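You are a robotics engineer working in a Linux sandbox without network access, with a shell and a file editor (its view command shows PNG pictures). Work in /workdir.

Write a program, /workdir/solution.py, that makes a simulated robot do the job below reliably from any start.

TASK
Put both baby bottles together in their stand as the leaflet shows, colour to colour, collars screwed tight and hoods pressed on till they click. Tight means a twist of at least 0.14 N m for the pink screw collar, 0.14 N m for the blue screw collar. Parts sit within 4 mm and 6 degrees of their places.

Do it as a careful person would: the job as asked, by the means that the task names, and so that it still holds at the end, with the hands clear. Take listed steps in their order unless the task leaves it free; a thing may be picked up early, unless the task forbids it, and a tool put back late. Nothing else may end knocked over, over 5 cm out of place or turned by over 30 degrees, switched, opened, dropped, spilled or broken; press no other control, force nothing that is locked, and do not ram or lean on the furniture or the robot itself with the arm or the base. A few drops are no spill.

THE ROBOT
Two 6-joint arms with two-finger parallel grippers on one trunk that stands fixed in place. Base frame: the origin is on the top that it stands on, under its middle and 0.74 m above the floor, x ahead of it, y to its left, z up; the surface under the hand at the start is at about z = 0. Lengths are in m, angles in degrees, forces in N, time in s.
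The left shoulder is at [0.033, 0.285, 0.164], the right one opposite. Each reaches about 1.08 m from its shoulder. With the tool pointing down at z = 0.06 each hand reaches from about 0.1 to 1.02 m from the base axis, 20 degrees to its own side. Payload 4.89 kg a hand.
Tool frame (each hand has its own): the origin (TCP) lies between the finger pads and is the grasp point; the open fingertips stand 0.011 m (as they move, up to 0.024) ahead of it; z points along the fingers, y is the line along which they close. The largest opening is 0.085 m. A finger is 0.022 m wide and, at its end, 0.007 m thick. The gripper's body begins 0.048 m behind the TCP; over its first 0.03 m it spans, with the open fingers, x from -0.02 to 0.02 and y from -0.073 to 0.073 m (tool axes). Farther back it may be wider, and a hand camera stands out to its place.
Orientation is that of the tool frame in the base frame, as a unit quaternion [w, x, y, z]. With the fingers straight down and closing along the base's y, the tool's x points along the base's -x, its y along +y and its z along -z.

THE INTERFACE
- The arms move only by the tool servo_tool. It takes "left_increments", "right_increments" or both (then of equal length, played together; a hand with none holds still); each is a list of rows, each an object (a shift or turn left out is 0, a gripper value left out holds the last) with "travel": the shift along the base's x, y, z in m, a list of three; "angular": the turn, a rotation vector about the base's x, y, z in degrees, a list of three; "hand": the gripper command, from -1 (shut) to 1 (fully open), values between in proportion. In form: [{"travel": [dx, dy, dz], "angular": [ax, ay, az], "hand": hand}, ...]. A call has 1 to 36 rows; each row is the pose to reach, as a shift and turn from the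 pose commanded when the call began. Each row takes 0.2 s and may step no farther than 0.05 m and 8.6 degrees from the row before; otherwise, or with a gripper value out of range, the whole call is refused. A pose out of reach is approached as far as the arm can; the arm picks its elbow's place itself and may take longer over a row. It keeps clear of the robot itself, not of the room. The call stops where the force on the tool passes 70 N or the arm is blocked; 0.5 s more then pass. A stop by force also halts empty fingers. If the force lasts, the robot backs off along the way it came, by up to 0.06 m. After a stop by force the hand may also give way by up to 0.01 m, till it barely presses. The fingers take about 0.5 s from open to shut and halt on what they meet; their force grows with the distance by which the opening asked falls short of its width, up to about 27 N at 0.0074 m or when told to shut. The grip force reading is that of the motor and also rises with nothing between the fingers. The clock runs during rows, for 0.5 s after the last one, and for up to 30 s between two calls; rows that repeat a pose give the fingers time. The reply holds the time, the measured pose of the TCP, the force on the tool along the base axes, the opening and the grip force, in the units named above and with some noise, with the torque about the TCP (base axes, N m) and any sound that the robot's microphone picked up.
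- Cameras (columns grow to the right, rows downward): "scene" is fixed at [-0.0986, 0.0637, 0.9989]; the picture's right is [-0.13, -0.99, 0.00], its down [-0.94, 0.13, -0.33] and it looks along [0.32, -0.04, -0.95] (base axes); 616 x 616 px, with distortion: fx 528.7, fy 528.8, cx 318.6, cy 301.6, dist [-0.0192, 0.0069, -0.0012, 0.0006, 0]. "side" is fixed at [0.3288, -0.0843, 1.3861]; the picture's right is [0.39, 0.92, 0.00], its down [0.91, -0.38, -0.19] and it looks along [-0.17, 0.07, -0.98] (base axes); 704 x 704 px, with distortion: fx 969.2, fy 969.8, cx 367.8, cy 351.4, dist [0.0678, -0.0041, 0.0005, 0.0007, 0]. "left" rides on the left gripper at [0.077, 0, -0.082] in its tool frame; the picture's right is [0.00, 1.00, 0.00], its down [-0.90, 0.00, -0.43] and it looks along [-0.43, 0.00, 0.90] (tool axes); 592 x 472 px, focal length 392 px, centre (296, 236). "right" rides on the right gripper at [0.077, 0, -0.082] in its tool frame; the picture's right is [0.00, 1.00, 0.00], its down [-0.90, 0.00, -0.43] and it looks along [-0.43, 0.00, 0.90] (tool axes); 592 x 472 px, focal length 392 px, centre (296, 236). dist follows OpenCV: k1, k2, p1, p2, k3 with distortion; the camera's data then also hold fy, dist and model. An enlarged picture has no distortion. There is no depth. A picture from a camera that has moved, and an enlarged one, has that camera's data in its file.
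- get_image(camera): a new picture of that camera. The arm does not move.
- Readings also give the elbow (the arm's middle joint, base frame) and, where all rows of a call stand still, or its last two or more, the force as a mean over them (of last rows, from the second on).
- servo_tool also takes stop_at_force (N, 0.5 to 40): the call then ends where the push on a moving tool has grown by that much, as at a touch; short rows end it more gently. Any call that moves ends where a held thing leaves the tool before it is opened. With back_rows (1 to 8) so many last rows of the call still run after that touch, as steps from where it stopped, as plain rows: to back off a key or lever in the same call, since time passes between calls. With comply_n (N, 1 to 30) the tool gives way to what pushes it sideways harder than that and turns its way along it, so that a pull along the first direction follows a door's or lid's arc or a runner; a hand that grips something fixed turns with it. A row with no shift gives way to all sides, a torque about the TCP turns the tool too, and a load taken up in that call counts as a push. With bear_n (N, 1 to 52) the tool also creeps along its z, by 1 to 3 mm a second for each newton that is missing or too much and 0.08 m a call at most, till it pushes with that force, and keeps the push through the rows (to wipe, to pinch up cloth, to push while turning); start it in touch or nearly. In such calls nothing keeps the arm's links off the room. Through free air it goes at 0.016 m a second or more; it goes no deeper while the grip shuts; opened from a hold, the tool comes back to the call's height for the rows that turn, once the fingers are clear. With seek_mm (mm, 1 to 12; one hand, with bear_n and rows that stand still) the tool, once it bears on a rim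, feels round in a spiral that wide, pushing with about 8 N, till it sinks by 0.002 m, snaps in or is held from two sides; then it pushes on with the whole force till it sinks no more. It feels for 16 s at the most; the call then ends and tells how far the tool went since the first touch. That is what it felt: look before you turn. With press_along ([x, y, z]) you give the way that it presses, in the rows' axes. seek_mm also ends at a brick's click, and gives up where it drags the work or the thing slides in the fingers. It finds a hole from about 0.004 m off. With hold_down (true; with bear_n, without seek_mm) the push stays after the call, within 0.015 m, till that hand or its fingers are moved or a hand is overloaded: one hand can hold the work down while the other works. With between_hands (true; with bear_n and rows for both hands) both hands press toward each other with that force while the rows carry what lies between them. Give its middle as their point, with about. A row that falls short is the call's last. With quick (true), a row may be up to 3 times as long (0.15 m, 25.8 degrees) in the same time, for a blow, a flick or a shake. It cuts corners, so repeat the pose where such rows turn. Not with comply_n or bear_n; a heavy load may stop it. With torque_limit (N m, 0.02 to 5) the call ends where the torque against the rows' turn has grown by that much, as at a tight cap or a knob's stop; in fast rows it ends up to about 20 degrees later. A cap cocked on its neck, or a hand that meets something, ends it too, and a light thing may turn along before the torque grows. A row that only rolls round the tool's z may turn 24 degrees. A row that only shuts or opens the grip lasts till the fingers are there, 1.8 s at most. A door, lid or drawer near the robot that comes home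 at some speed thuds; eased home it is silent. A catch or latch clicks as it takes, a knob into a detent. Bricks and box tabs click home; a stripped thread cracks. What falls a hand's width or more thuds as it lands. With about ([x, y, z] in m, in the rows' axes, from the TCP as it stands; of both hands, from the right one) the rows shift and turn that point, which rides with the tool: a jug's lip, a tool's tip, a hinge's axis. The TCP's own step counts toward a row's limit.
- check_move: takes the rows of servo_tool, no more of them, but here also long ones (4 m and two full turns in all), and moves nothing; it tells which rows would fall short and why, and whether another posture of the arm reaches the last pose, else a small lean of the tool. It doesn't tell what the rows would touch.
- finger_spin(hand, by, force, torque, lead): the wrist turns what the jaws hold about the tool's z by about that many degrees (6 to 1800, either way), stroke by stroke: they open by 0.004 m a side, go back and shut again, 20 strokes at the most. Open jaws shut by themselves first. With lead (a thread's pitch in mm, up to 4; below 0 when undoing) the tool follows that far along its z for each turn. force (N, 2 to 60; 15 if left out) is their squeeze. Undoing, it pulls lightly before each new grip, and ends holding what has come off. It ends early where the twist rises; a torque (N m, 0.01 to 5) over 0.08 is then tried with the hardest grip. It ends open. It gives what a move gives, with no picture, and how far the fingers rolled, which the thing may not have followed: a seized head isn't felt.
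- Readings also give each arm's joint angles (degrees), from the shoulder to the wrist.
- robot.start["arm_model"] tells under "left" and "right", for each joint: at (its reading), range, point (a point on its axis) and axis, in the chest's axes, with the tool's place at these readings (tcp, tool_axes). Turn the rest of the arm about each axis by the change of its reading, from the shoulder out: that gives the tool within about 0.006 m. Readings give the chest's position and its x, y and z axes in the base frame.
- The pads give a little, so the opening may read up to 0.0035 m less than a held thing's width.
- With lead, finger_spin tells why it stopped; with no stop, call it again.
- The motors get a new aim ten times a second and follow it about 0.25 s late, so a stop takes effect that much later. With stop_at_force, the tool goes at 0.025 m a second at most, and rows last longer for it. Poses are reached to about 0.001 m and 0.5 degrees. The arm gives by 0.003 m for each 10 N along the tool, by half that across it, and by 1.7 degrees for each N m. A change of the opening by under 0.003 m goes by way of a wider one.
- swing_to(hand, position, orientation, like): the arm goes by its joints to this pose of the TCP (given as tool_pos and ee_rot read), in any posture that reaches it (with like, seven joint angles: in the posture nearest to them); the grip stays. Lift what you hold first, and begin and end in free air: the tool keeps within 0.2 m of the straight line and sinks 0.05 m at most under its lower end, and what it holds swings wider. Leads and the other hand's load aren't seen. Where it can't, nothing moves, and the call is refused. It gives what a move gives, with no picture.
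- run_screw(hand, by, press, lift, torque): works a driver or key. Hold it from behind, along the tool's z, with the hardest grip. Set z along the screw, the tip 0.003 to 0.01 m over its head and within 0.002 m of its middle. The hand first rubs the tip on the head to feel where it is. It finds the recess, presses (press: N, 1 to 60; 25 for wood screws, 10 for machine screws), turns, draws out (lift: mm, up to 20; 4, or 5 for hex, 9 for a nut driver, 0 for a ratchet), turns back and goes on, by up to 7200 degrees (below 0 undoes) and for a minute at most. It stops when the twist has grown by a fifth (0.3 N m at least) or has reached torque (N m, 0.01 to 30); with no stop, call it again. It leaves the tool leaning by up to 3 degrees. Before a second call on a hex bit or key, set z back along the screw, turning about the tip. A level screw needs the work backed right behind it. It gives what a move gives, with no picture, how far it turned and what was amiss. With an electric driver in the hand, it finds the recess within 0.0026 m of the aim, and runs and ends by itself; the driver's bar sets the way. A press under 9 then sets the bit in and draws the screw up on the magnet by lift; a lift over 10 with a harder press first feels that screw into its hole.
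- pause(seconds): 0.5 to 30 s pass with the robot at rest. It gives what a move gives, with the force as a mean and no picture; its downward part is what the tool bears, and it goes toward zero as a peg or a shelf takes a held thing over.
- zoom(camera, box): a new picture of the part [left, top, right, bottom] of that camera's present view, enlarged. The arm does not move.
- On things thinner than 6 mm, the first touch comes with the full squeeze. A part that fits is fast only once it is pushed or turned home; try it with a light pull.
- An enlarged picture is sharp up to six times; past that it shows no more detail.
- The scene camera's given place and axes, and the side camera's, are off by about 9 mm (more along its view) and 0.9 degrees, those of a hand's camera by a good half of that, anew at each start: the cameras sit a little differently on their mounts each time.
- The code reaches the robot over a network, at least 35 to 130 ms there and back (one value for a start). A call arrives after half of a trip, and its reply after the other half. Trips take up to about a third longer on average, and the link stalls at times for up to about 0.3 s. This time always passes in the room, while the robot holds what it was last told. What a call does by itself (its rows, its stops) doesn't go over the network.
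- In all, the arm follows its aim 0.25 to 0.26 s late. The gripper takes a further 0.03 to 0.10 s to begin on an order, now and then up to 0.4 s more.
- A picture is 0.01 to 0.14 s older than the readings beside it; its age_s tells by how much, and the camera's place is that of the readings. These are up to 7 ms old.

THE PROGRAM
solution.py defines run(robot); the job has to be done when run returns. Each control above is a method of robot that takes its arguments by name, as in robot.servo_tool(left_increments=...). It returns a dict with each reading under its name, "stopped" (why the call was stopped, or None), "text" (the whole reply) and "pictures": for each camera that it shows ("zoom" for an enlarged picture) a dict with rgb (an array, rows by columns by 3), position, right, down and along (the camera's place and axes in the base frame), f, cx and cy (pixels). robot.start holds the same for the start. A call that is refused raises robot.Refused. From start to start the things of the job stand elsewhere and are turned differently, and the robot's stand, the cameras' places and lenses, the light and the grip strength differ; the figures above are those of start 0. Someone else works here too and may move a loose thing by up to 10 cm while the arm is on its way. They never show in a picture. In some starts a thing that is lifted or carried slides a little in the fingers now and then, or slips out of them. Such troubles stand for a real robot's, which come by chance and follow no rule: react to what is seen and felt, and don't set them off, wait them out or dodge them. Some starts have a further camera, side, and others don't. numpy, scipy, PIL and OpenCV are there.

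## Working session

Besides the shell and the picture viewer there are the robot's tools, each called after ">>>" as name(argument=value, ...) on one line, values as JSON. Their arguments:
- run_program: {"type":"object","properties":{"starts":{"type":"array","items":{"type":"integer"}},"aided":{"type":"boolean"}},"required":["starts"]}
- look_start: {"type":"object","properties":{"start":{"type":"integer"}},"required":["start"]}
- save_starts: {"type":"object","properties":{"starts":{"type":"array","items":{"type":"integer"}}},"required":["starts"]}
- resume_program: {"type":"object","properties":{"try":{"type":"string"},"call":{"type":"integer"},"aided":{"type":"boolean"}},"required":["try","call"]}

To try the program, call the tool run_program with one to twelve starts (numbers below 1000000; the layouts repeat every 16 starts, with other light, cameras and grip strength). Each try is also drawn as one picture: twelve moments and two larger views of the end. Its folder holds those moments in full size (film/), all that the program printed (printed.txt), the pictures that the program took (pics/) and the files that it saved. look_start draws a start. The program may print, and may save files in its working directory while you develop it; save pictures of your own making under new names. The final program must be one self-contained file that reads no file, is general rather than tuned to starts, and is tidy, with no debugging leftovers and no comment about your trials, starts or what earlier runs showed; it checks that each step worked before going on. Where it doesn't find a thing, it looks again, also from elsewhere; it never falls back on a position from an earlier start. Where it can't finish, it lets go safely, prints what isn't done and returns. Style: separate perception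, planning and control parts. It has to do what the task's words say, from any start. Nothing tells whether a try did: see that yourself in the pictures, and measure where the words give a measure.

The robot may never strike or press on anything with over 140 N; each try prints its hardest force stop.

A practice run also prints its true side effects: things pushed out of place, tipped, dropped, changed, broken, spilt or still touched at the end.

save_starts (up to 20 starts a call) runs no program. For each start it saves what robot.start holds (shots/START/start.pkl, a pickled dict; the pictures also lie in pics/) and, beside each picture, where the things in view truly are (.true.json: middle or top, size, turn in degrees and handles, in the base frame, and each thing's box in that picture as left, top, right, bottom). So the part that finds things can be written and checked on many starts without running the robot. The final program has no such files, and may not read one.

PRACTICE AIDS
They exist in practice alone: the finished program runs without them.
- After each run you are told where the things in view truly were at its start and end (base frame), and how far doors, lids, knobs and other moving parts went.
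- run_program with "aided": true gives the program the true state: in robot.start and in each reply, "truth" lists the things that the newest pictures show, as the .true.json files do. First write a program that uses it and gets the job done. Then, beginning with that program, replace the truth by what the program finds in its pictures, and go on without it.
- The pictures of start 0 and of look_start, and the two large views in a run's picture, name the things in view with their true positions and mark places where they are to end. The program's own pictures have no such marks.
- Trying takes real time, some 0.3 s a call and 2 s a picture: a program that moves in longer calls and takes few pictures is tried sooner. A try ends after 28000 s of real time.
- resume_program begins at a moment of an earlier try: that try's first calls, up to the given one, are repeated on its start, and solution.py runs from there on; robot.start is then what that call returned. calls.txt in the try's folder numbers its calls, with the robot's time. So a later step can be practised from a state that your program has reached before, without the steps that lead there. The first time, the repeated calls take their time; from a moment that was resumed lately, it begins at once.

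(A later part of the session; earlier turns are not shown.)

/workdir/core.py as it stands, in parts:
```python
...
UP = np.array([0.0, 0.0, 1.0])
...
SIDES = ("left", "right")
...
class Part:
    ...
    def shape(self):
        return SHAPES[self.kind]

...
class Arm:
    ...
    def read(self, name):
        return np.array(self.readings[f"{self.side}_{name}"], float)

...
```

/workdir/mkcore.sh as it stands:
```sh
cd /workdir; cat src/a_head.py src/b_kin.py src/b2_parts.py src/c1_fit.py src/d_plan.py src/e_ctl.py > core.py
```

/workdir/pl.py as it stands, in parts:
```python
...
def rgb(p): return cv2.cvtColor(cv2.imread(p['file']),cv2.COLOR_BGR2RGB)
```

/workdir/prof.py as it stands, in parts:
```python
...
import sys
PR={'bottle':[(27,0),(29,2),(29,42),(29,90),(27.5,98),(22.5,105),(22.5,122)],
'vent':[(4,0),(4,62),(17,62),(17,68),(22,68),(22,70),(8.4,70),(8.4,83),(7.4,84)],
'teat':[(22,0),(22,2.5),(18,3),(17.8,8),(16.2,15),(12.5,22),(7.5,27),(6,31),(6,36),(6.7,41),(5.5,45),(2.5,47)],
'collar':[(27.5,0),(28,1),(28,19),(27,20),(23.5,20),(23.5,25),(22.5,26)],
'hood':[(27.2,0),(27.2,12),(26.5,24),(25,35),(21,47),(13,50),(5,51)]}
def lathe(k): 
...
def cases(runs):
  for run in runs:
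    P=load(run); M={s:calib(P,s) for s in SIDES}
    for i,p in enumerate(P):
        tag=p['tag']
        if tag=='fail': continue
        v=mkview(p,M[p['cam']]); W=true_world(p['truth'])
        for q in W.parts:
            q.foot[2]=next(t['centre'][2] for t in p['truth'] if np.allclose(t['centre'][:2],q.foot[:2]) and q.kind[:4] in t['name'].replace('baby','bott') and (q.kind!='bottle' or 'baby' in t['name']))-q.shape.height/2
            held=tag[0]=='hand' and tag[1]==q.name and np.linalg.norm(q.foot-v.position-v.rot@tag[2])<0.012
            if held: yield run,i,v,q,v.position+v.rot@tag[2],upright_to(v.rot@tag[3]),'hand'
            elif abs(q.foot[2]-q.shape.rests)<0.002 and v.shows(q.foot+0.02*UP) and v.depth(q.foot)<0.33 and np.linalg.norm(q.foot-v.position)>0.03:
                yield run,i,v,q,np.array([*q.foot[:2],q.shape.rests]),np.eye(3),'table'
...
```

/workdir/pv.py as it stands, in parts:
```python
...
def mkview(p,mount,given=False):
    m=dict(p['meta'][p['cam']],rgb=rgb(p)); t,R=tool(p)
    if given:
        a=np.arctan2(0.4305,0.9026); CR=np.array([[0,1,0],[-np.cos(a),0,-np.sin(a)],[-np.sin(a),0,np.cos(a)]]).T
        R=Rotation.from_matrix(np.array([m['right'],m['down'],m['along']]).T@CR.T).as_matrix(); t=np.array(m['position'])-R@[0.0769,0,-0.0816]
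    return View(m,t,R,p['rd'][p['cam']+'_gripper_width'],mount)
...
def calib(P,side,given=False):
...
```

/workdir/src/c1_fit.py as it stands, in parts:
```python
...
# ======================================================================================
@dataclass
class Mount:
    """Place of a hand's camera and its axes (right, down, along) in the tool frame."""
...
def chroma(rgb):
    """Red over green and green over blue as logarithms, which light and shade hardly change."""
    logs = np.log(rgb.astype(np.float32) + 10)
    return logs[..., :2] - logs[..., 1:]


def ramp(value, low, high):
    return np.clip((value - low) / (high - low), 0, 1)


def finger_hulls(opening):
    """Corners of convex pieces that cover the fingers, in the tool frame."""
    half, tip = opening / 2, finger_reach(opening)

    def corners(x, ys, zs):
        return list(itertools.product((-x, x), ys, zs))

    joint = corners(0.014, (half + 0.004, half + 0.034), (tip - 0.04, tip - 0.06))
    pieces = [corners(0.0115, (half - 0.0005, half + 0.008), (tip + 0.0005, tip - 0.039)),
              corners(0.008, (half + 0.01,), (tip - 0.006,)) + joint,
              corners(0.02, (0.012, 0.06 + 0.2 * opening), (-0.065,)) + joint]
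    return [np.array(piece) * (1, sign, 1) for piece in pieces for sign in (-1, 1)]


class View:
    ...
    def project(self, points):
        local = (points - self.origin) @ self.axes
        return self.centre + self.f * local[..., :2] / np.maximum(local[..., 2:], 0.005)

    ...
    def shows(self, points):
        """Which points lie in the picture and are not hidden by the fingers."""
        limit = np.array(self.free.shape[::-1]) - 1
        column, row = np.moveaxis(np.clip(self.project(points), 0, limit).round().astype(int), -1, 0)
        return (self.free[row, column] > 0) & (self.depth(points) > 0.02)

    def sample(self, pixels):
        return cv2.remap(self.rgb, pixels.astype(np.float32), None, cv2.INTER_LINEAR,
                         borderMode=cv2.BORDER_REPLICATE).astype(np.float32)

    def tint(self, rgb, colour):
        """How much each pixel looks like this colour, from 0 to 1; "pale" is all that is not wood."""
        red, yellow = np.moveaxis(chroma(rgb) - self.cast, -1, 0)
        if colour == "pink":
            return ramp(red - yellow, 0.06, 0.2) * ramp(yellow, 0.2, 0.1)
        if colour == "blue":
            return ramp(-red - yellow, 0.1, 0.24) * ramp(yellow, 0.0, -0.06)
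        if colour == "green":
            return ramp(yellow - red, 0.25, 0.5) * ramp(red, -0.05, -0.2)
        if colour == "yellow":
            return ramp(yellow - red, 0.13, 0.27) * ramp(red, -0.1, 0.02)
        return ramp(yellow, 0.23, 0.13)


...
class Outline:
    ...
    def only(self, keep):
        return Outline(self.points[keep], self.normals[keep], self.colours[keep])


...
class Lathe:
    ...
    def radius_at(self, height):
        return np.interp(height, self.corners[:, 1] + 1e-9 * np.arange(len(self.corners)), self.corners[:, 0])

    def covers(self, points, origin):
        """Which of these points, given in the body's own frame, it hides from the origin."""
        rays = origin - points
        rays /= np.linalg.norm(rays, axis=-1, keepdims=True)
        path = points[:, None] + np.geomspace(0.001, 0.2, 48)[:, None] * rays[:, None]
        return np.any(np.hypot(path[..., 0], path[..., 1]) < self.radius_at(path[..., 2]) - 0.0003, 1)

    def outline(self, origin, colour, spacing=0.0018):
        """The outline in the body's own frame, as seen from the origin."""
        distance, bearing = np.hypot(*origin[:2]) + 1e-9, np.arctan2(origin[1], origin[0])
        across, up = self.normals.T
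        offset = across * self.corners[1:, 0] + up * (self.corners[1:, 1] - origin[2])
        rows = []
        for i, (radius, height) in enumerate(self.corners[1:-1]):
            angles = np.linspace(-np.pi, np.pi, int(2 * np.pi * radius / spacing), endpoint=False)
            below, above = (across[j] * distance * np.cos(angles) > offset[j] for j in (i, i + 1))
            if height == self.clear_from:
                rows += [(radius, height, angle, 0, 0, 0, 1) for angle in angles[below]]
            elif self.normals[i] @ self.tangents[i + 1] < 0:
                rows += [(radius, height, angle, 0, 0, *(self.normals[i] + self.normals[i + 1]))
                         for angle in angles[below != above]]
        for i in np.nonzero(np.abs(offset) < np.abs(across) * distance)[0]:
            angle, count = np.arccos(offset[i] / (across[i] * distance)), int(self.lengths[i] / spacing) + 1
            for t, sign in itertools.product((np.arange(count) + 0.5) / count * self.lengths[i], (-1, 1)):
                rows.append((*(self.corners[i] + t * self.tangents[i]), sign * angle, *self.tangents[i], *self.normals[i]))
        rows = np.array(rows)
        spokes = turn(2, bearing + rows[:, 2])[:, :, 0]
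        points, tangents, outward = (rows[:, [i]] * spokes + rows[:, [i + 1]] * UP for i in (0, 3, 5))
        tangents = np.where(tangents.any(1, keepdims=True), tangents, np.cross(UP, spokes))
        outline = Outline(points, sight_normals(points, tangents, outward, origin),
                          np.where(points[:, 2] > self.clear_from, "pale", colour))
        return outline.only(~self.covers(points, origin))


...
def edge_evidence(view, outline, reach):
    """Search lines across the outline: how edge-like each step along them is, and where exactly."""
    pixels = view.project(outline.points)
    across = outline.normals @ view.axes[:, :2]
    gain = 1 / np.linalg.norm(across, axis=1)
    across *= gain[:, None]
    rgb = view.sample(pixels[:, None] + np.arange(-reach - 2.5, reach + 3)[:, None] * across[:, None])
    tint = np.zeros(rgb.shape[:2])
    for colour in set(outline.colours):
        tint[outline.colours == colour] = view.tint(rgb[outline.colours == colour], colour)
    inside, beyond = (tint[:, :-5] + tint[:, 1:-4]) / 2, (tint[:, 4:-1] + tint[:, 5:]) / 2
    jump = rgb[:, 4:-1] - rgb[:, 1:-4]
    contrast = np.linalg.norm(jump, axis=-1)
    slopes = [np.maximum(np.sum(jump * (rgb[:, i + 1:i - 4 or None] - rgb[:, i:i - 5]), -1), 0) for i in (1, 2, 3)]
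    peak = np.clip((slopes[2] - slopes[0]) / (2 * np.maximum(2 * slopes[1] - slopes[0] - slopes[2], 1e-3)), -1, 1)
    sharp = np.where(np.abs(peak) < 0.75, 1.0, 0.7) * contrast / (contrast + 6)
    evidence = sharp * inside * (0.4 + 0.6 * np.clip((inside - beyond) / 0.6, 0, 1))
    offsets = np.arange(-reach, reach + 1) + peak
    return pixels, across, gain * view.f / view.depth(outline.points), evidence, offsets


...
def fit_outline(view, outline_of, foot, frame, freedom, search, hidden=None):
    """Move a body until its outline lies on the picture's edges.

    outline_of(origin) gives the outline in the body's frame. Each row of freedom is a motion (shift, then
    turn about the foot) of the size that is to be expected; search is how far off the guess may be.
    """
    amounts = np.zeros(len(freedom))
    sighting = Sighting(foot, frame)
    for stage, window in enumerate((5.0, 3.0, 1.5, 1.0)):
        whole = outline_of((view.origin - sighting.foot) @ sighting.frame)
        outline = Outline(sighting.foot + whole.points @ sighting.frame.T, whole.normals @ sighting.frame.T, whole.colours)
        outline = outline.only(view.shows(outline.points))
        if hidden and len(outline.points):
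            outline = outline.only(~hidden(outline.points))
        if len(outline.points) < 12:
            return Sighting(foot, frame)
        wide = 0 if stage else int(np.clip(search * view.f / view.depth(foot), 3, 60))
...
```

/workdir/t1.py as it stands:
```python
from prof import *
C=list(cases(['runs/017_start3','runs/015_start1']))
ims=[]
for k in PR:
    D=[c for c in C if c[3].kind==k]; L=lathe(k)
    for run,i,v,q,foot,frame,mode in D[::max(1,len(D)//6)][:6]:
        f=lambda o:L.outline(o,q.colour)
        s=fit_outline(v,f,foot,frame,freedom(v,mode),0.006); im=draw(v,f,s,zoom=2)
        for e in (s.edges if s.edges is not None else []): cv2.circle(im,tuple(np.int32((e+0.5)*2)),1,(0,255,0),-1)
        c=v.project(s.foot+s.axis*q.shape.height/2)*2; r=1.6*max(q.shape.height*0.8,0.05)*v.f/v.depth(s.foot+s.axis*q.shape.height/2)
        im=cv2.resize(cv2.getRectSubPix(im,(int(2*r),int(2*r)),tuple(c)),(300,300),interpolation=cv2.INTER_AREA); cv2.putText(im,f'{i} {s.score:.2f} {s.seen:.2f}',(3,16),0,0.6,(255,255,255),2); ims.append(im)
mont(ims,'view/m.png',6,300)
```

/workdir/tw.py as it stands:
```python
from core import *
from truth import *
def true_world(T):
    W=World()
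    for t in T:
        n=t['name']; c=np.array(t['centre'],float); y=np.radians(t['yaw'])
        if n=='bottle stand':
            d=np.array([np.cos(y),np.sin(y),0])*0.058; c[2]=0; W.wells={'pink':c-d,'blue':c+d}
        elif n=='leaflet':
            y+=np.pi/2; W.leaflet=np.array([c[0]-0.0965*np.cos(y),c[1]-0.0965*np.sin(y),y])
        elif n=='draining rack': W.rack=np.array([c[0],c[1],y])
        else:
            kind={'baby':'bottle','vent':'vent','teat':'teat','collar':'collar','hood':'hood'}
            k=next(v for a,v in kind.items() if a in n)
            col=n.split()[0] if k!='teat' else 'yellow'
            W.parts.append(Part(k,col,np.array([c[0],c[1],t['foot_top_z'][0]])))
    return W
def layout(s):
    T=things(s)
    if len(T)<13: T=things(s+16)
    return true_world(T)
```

View /workdir/view/m.png

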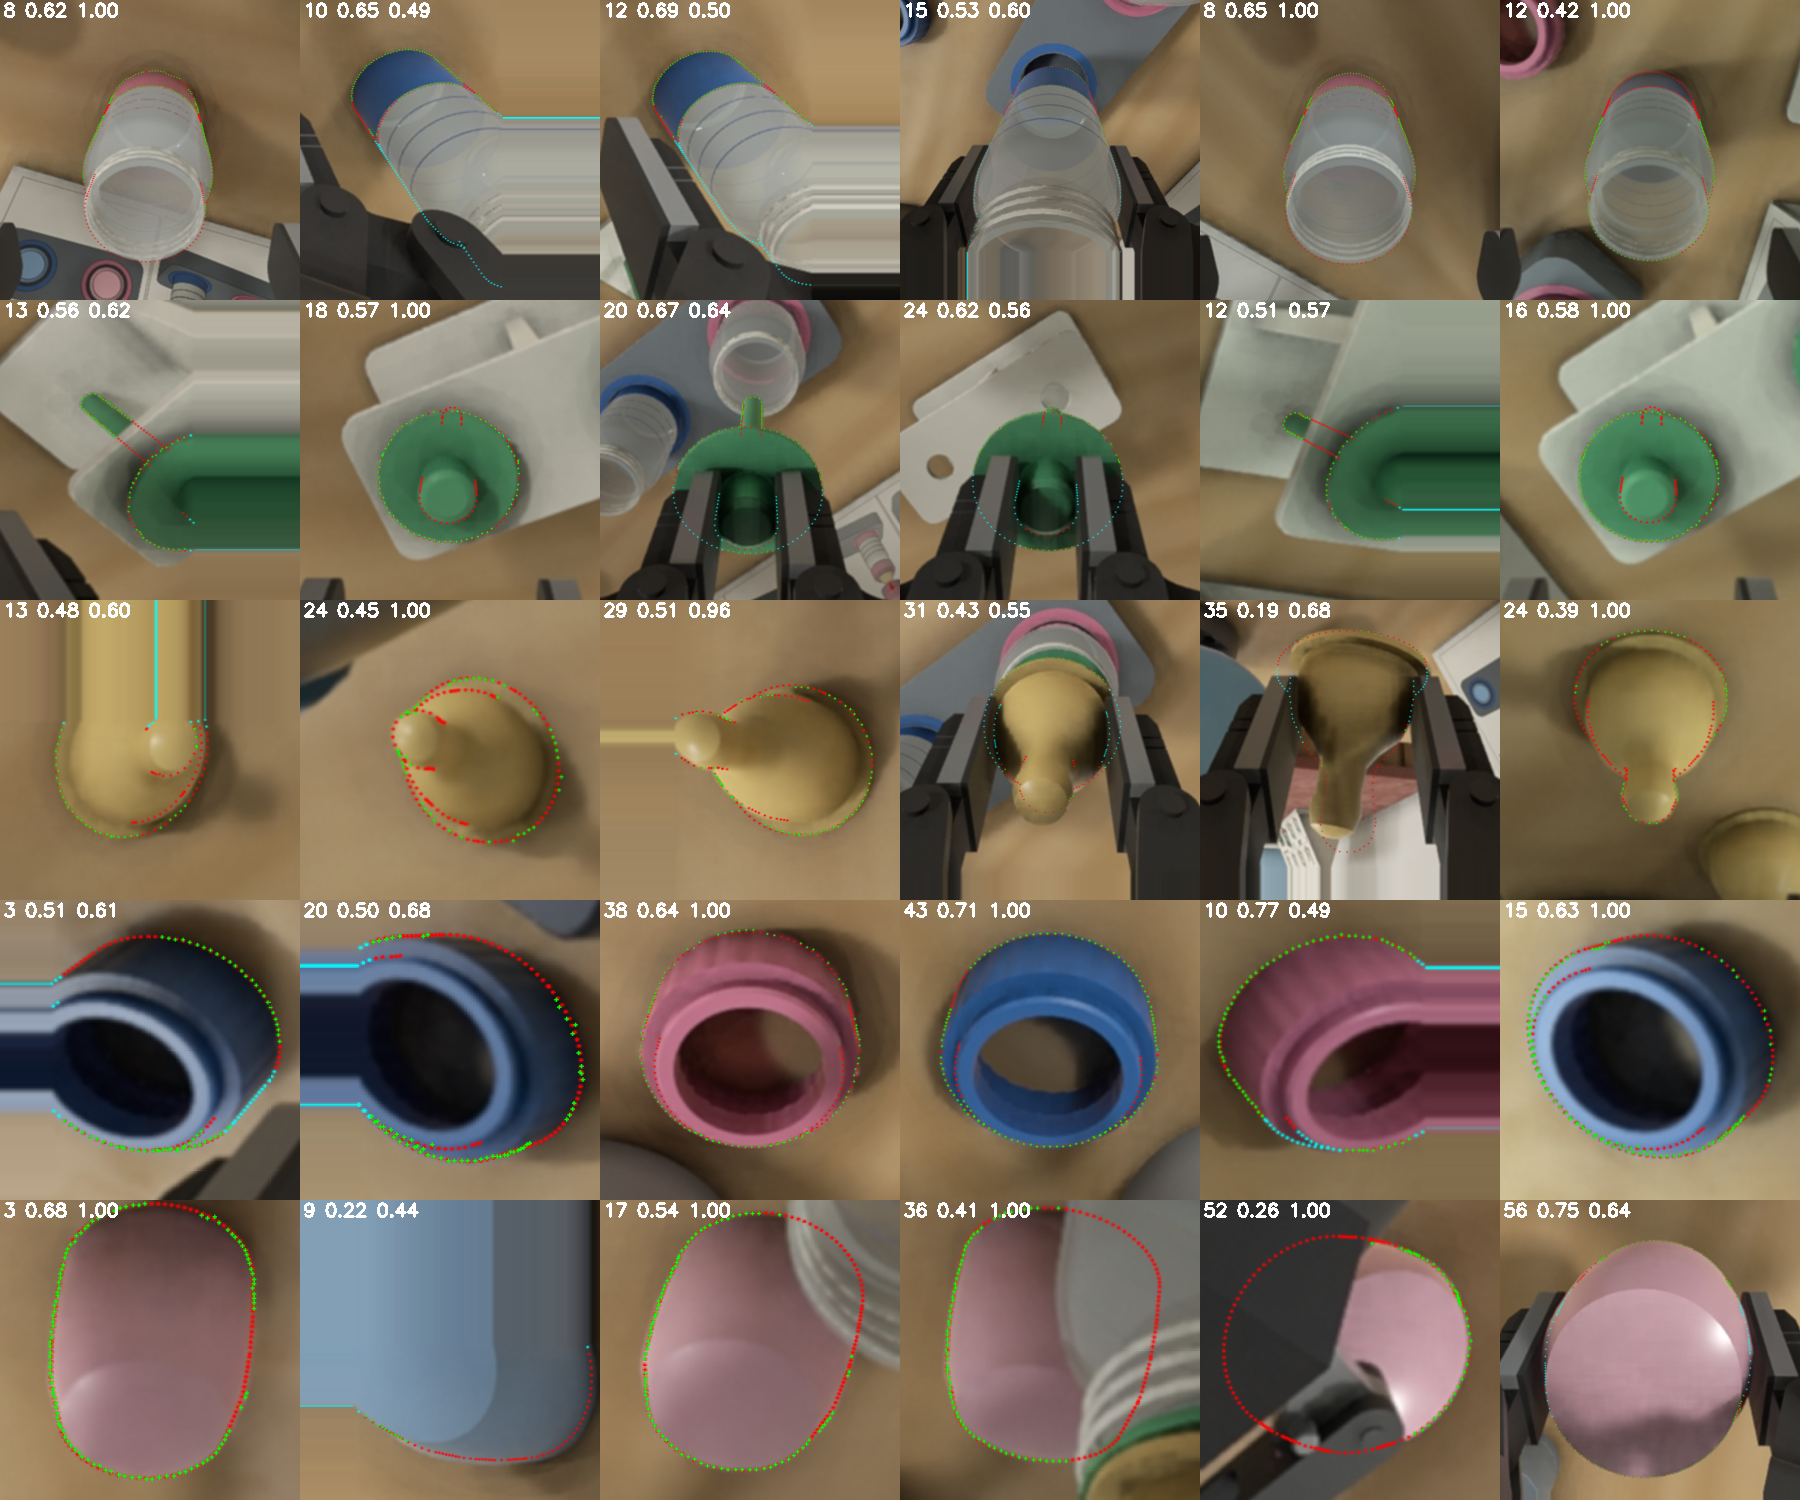

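```bash
cd /workdir && python3 - <<'E'
s=open('src/c1_fit.py').read()
a=s.index('    def tint(self'); b=s.index('@dataclass\nclass Outline')
s=s[:a]+'''    def likeness(self, rgb, colour):
        """How far each pixel lies inside a colour's range (below 0: outside); "pale" is all that is not wood."""
        red, yellow = np.moveaxis(chroma(rgb) - self.cast, -1, 0)
        return np.min([a * red + b * yellow - least for a, b, least in COLOUR_RANGES[colour]], 0)


'''+s[b:]
s=s.replace('''@dataclass
class Mount:''','''# Each colour is bounded by lines a * red + b * yellow >= least in the plane of chroma().
COLOUR_RANGES = {"pink": ((1, -1, 0.12), (0, -1, -0.16)), "blue": ((-1, -1, 0.16), (0, -1, 0.02)),
                 "green": ((-1, 0, 0.2), (0, 1, 0.05)), "yellow": ((-1, 1, 0.19), (1, 0, -0.05)),
                 "pale": ((0, -1, -0.16),)}


@dataclass
class Mount:''')
s=s.replace('''def finger_hulls''','''def tint(likeness):
    return ramp(likeness, -0.04, 0.05)


def finger_hulls''')
a=s.index('    def covers(self'); b=s.index('    def outline(self')
s=s[:a]+'''    def pierced(self, points, origin, front_only=False):
        """Which lines of sight from the origin through these points, in the body's frame, pass through it."""
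        rays = origin - points
        rays /= np.linalg.norm(rays, axis=-1, keepdims=True)
        near = np.geomspace(0.001, 0.15, 24)
        levels = (self.corners[:, 1] + [[-1e-4], [1e-4]]).ravel()
        steps = np.hstack([(levels - points[:, 2:]) / (rays[:, 2:] + 1e-9), np.tile([*near, *-near], (len(points), 1))])
        path = points[:, None] + (np.maximum(steps, 0) if front_only else steps)[..., None] * rays[:, None]
        return np.any(np.hypot(path[..., 0], path[..., 1]) < self.radius_at(path[..., 2]) - 0.00015, 1)

'''+s[b:]
s=s.replace("        return outline.only(~self.covers(points, origin))","""        seam = points[:, 2] == self.clear_from
        return outline.only(np.where(seam, ~self.pierced(points, origin, True), ~self.pierced(points, origin)))""")
a=s.index('    rgb = view.sample(pixels[:, None] + np.arange(-reach - 2.5'); b=s.index('    offsets = np.arange(-reach, reach + 1) + peak')
s=s[:a]+'''    rgb = view.sample(pixels[:, None] + np.arange(-reach - 4.5, reach + 5)[:, None] * across[:, None])
    like = np.zeros(rgb.shape[:2])
    for colour in set(outline.colours):
        like[outline.colours == colour] = view.likeness(rgb[outline.colours == colour], colour)

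    def at(values, offset):
        first = int(offset + 4.5)
        return values[:, first:first + 2 * reach + 1]

    jump = at(rgb, 1.5) - at(rgb, -1.5)
    before, here, after = (np.maximum(np.sum(jump * (at(rgb, t + 0.5) - at(rgb, t - 0.5)), -1), 0) for t in (-1, 0, 1))
    peak = np.clip((after - before) / (2 * np.maximum(2 * here - before - after, 1e-3)), -1, 1)
    sharp = np.where(np.abs(peak) < 0.75, 1.0, 0.6) * np.tanh(np.linalg.norm(jump, axis=-1) / 10)
    inside = tint(np.maximum.reduce([at(like, t) for t in (-1.5, -2.5, -4.5)]))
    fall = np.tanh(np.maximum(at(like, -1.5) + at(like, -2.5) - at(like, 1.5) - at(like, 2.5), 0) / 0.16)
    evidence = sharp * inside * (0.3 + 0.7 * fall * (1 - 0.6 * tint(at(like, 2.5))))
'''+s[b:]
s=s.replace("enumerate((5.0, 3.0, 1.5, 1.0))","enumerate((8.0, 4.0, 2.0, 1.0))")
open('src/c1_fit.py','w').write(s)
s=open('pv.py').read()
s+='''
def cast_of(P,side,m):
    out=[]
    for p in P:
        if p['cam']==side and p['tag']=='survey':
            v=mkview(p,m); W=true_world(p['truth']); c=(W.wells['pink']+W.wells['blue'])/2+0.036*UP
            if v.shows(c): out.append(chroma(v.sample(v.project(c)+np.mgrid[-3:4,-3:4].T)).mean((0,1)))
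    return np.median(out,0)-[-0.05,-0.01]
'''
open('pv.py','w').write(s)
s=open('prof.py').read()
s=s.replace("M={s:calib(P,s) for s in SIDES}","M={s:calib(P,s) for s in SIDES}; K={s:cast_of(P,s,M[s]) for s in SIDES}").replace("W=true_world(p['truth'])","v.cast=K[p['cam']]; W=true_world(p['truth'])")
s=s.replace("(29,2),(29,42),(29,90),(27.5,98),(22.5,105),(22.5,122)","(29,2.8),(29,41.5),(29,90),(27.5,98),(23,105),(22.5,121.5)").replace("(18,3),(17.8,8),(16.2,15)","(18.2,3),(18.2,8),(16.9,15)").replace("(27.2,0),(27.2,12),(26.5,24),(25,35)","(27.2,0),(27.3,12),(27,24),(25.7,34.6)")
open('prof.py','w').write(s)
E
sh mkcore.sh; timeout 560 python3 prof.py; python3 t1.py
```

```text
bottle 21 18 rms 0.29 score [0.437 0.584 0.708] [(27.0, 0.0), (29.2, 2.9), (29.1, 41.5), (29.0, 90.4), (27.4, 97.8), (23.3, 105.0), (22.5, 121.2)]
vent 23 23 rms 0.34 score [0.565 0.793 0.922] [(4.1, 0.0), (4.6, 62.0), (17.1, 62.0), (17.0, 68.0), (21.7, 68.0), (21.9, 69.5), (8.4, 70.0), (8.4, 83.0), (7.4, 84.0)]
teat 21 19 rms 0.41 score [0.398 0.661 0.7  ] [(21.9, -0.0), (21.9, 2.3), (18.2, 3.0), (18.7, 8.1), (16.9, 15.5), (12.7, 21.8), (7.3, 27.1), (6.2, 30.7), (6.0, 36.1), (6.8, 41.3), (5.7, 45.0), (2.4, 47.2)]
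collar 42 41 rms 0.32 score [0.771 0.814 0.892] [(27.8, 0.0), (28.0, 0.9), (27.8, 20.0), (27.0, 20.0), (23.5, 20.0), (23.7, 24.9), (22.4, 26.2)]
hood 24 14 rms 0.21 score [0.029 0.362 0.562] [(27.2, -0.0), (27.4, 12.1), (27.0, 23.7), (25.6, 35.4), (21.0, 46.8), (13.0, 50.0), (5.0, 51.0)]
```

View /workdir/view/m.png

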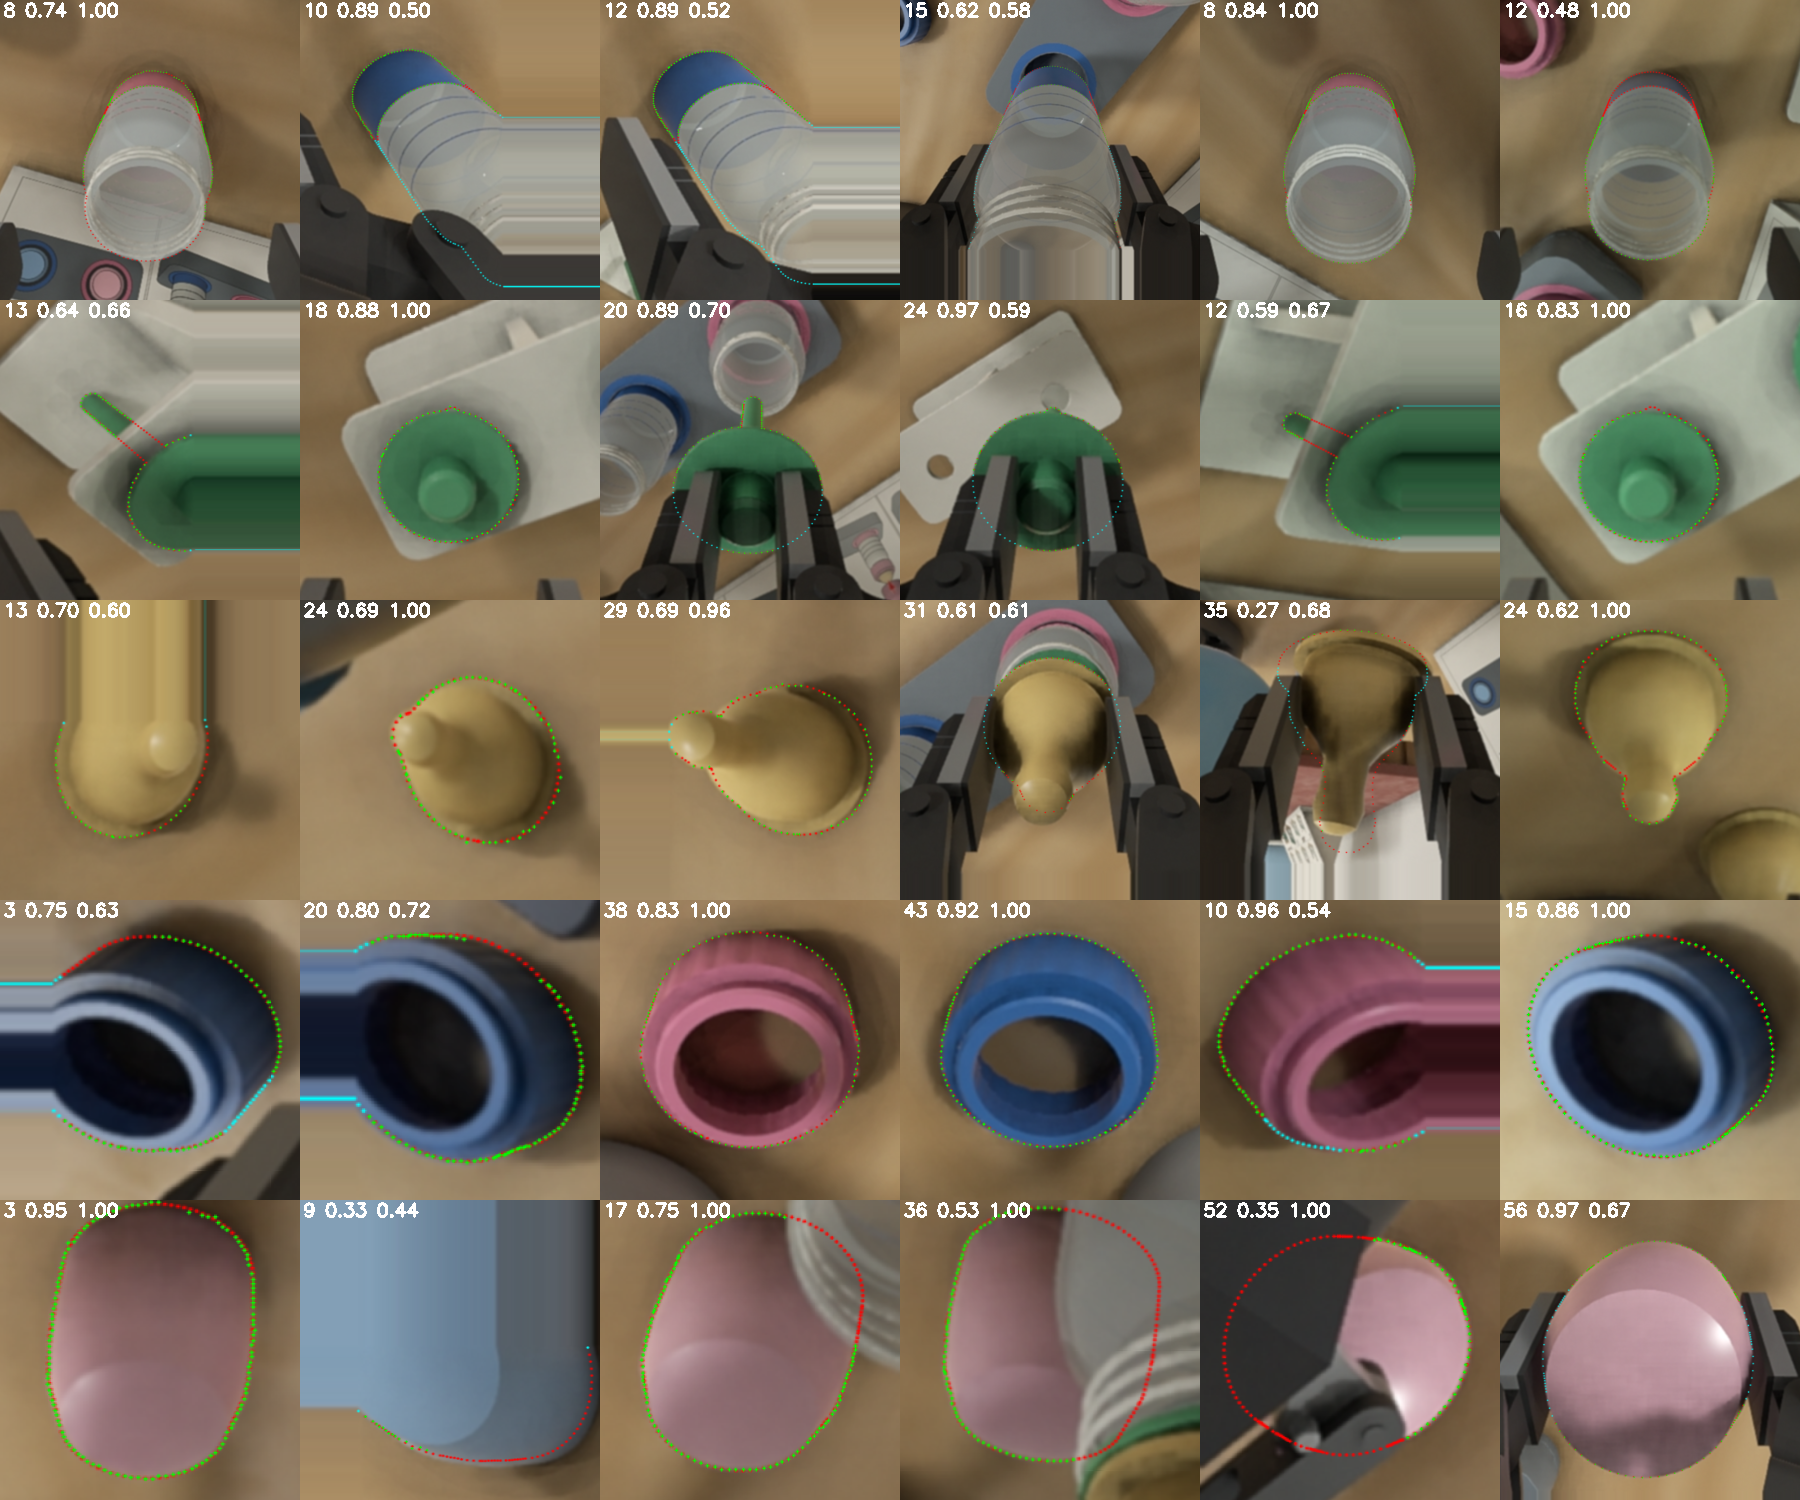

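```bash
cd /workdir; wc -l src/*.py *.py; cat src/a_head.py src/b_kin.py src/b2_parts.py
```

```text
    10 src/a_head.py
    85 src/b2_parts.py
   119 src/b_kin.py
   256 src/c1_fit.py
    34 src/c_aided.py
   326 src/d_plan.py
    94 src/e_ctl.py
   219 src/f_job.py
    26 src/x1.py
    48 src/x10.py
     3 src/x11.py
    16 src/x2.py
    24 src/x3.py
    13 src/x4.py
    24 src/x5.py
    14 src/x6.py
    21 src/x7.py
    16 src/x8.py
    12 src/x9.py
    80 src/x_aid.py
    46 src/z_dev.py
    24 an_chk.py
    29 cal.py
   890 core.py
    33 cov.py
    26 cs.py
    33 feas.py
    26 feas2.py
    25 feas3.py
    20 geo.py
    14 mont.py
     9 pl.py
    47 prof.py
    47 pv.py
   936 solution.py
    12 t1.py
     8 truth.py
    21 tw.py
  3686 total
"""Assemble two baby bottles in their stand: bottle, vent tube, teat, screw collar, hood."""
import itertools
from dataclasses import dataclass, field

import cv2
import numpy as np
from scipy import ndimage
from scipy.optimize import least_squares
from scipy.spatial.transform import Rotation

# ======================================================================================
# Geometry of the robot
# ======================================================================================
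UP = np.array([0.0, 0.0, 1.0])
TOOL_DOWN = np.diag([-1.0, 1.0, -1.0])
SIDES = ("left", "right")
MIRROR = {"left": np.array([1.0, 1.0, 1.0]), "right": np.array([1.0, -1.0, 1.0])}
SHOULDER = np.array([0.06, 0.42, 0.164])
UPPER_ARM, FOREARM, WRIST_ASIDE, WRIST_AHEAD, WRIST_TO_TCP = 0.425, 0.392, 0.134, 0.1, 0.242
JOINT_LOW = np.radians([-165, -90, 8, -60, 15, -170])
JOINT_HIGH = np.radians([165, 107, 160, 268, 165, 170])
MAX_OPENING = 0.085


def other(side):
    return SIDES[1 - SIDES.index(side)]


def turn(axis, angle):
    """Rotation matrices about one base axis (0, 1 or 2); angle in radians, of any shape."""
    angle = np.asarray(angle, float)
    i, j = (axis + 1) % 3, (axis + 2) % 3
    m = np.zeros(angle.shape + (3, 3))
    m[..., axis, axis] = 1
    m[..., i, i] = m[..., j, j] = np.cos(angle)
    m[..., j, i] = np.sin(angle)
    m[..., i, j] = -np.sin(angle)
    return m


def tool_rotation(yaw, lean=0.0):
    """Tool pointing down, turned by yaw; a positive lean tips the wrist away from its camera."""
    return turn(2, yaw) @ turn(1, lean) @ TOOL_DOWN


def rotation_vector(matrix):
    return Rotation.from_matrix(matrix).as_rotvec()


def forward(side, q):
    """Places of an arm's joints and its tool pose for joint angles q (..., 6)."""
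    q = np.asarray(q, float)
    pan = turn(2, -q[..., 0])
    ahead, aside = pan[..., :, 0], pan[..., :, 1]

    def link(angle):
        return np.sin(angle)[..., None] * ahead + np.cos(angle)[..., None] * UP

    pitch = q[..., 1] + q[..., 2] - q[..., 3]
    rot = pan @ turn(1, pitch) @ turn(0, q[..., 4] - np.pi / 2) @ turn(2, q[..., 5]) @ TOOL_DOWN
    elbow = SHOULDER + UPPER_ARM * link(q[..., 1])
    wrist = elbow + FOREARM * link(q[..., 1] + q[..., 2])
    bend = wrist - WRIST_ASIDE * aside
    hand = bend + WRIST_AHEAD * link(pitch + np.pi / 2)
    m = MIRROR[side]
    places = dict(shoulder=SHOULDER + 0 * aside, aside=aside, elbow=elbow, wrist=wrist, bend=bend,
                  hand=hand, tcp=hand + WRIST_TO_TCP * rot[..., :, 2])
    places = {name: value * m for name, value in places.items()}
    places["rot"] = rot * np.outer(m, m)
    return places


def inverse(side, position, rot):
    """Joint angles (elbow up, wrist unflipped) for tool poses; NaN where out of reach."""
    m = MIRROR[side]
    rot = rot * np.outer(m, m)
    hand = position * m - WRIST_TO_TCP * rot[..., :, 2] - SHOULDER
    with np.errstate(invalid="ignore"):
        radius = np.hypot(hand[..., 0], hand[..., 1])
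        pan = -np.arctan2(hand[..., 1], hand[..., 0]) - np.arcsin(WRIST_ASIDE / radius)
        local = turn(2, pan) @ rot @ TOOL_DOWN
        pitch = np.arctan2(local[..., 0, 2], local[..., 2, 2])
        roll = -np.arcsin(np.clip(local[..., 1, 2], -1, 1))
        spin = np.arctan2(local[..., 1, 0], local[..., 1, 1])
        out = np.sqrt(radius ** 2 - WRIST_ASIDE ** 2) - WRIST_AHEAD * np.cos(pitch)
        high = hand[..., 2] + WRIST_AHEAD * np.sin(pitch)
        elbow = np.arccos((out ** 2 + high ** 2 - UPPER_ARM ** 2 - FOREARM ** 2) / (2 * UPPER_ARM * FOREARM))
        lift = np.arctan2(out, high) - np.arctan2(FOREARM * np.sin(elbow), UPPER_ARM + FOREARM * np.cos(elbow))
        q = np.stack([pan, lift, elbow, lift + elbow - pitch, roll + np.pi / 2, spin], -1)
        within = np.all((q >= JOINT_LOW) & (q <= JOINT_HIGH), -1)
    return np.where(within[..., None], q, np.nan)


def arm_capsules(places):
    """The arm as capsules (start, end, radius); the first four are its base and upper arm."""
    s, a, e, w, b, h = (places[k] for k in ("shoulder", "aside", "elbow", "wrist", "bend", "hand"))
    z = places["rot"][..., :, 2]
    return [(s - 0.17 * UP, s, 0.066),
            (s, s - 0.158 * a, 0.063),
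            (s - 0.138 * a, e - 0.138 * a, 0.054),
            (e - 0.158 * a, e - 0.015 * a, 0.062),
            (e - 0.007 * a, w - 0.007 * a, 0.043),
            (w + 0.015 * a, b, 0.044),
            (b - 0.25 * (h - b), h, 0.044),
            (h - 0.025 * z, h + 0.14 * z, 0.041)]


def finger_reach(opening):
    """How far the fingertips stand ahead of the TCP at this opening."""
    return 0.024 - 0.013 * (opening / MAX_OPENING) ** 2.5


def gripper_spheres(opening):
    """Rows of x, y, z, radius in the tool frame that cover fingers, linkage and camera."""
    half, tip = opening / 2, finger_reach(opening)
    knuckle = 0.045 + 0.2 * opening
    spheres = [(0.0, 0.0, -0.075, 0.033), (0.06, 0.0, -0.105, 0.012), (0.089, 0.0, -0.098, 0.021),
               (-0.042, 0.0, -0.085, 0.019), (-0.042, 0.0, -0.11, 0.019)]
    for sy, sx in itertools.product((-1, 1), repeat=2):
        spheres += [(0.006 * sx, sy * (half + 0.004), tip - 0.005, 0.0055),
                    (0.005 * sx, sy * (half + 0.006), tip - 0.017, 0.008),
                    (0.005 * sx, sy * (half + 0.007), tip - 0.031, 0.009),
                    (0.007 * sx, sy * (half + 0.02), tip - 0.047, 0.012),
                    (0.007 * sx, sy * (half + 0.02 + knuckle) / 2, tip - 0.066, 0.014),
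                    (0.007 * sx, sy * knuckle, -0.07, 0.014),
                    (0.007 * sx, sy * 0.03, -0.07, 0.016)]
    return np.array(spheres)


# ======================================================================================
# The things of the job
# ======================================================================================
@dataclass(frozen=True)
class Shape:
    """A body of revolution; heights count from its foot."""
    bulk: tuple        # cylinders (radius, bottom, top) that contain it
    width: float       # what the fingers read when they hold it
    floor: float       # the fingers stay above this height
    bite: float        # how far from the fingertips its axis crosses the pads
    rests: float       # height of its foot where it waits
    seat: float        # height of its foot once it is put on
    engage: float      # how far it slides down over what is beneath it

    @property
    def height(self):
        return self.bulk[-1][2]

    @property
    def radius(self):
        return max(radius for radius, _, _ in self.bulk)


SHAPES = {
    "bottle": Shape(((0.029, 0.0, 0.106), (0.0235, 0.106, 0.122)), 0.058, 0.068, 0.016, 0.0, 0.010, 0.026),
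    "vent": Shape(((0.004, 0.0, 0.062), (0.022, 0.062, 0.070), (0.009, 0.070, 0.084)),
                  0.0166, 0.0715, 0.006, 0.016, 0.064, 0.068),
    "teat": Shape(((0.022, 0.0, 0.003), (0.018, 0.003, 0.024), (0.008, 0.024, 0.047)),
                  0.034, 0.0035, 0.006, 0.0, 0.134, 0.014),
    "collar": Shape(((0.028, 0.0, 0.026),), 0.056, 0.003, 0.010, 0.0, 0.127, 0.054),
    "hood": Shape(((0.0275, 0.0, 0.051),), 0.055, 0.004, 0.012, 0.0, 0.140, 0.041),
}
ORDER = ("bottle", "vent", "teat", "collar", "hood")
COLOURS = ("pink", "blue")
STAND_HALF = np.array([0.108, 0.05, 0.018])
STAND_TOP, WELL_SPACING = 0.036, 0.116
RACK_HALF = np.array([0.066, 0.036, 0.039])
LEAFLET_WIDTH, LEAFLET_DEPTH, LEAFLET_HEIGHT = 0.42, 0.146, 0.265


@dataclass(eq=False)
class Part:
    kind: str
    colour: str
    foot: np.ndarray
    axis: np.ndarray = field(default_factory=UP.copy)
    well: str = None

    @property
    def shape(self):
        return SHAPES[self.kind]

    @property
    def name(self):
        return f"{self.colour} {self.kind}"

    def solids(self):
        return [cylinder(self.foot + bottom * self.axis, radius, top - bottom, self.axis)
                for radius, bottom, top in self.shape.bulk]


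@dataclass
class World:
    """Where things were last seen. Rack and leaflet are given as (x, y, yaw)."""
    wells: dict = field(default_factory=dict)
    parts: list = field(default_factory=list)
    rack: np.ndarray = None
    leaflet: np.ndarray = None

    def stack(self, colour):
        return [part for part in self.parts if part.well == colour]

    def solids(self, without=()):
        solids = [solid for part in self.parts if part not in without for solid in part.solids()]
        if self.wells:
            pink, blue = (self.wells[colour] for colour in COLOURS)
            yaw = np.arctan2(*(blue - pink)[1::-1])
            solids.append(box((pink + blue) / 2 + STAND_HALF[2] * UP, STAND_HALF, turn(2, yaw)))
        if self.rack is not None:
            solids.append(box(np.array([*self.rack[:2], RACK_HALF[2] - 0.007]), RACK_HALF, turn(2, self.rack[2])))
        if self.leaflet is not None:
            solids.append(leaflet_solid(self.leaflet))
        return solids
```

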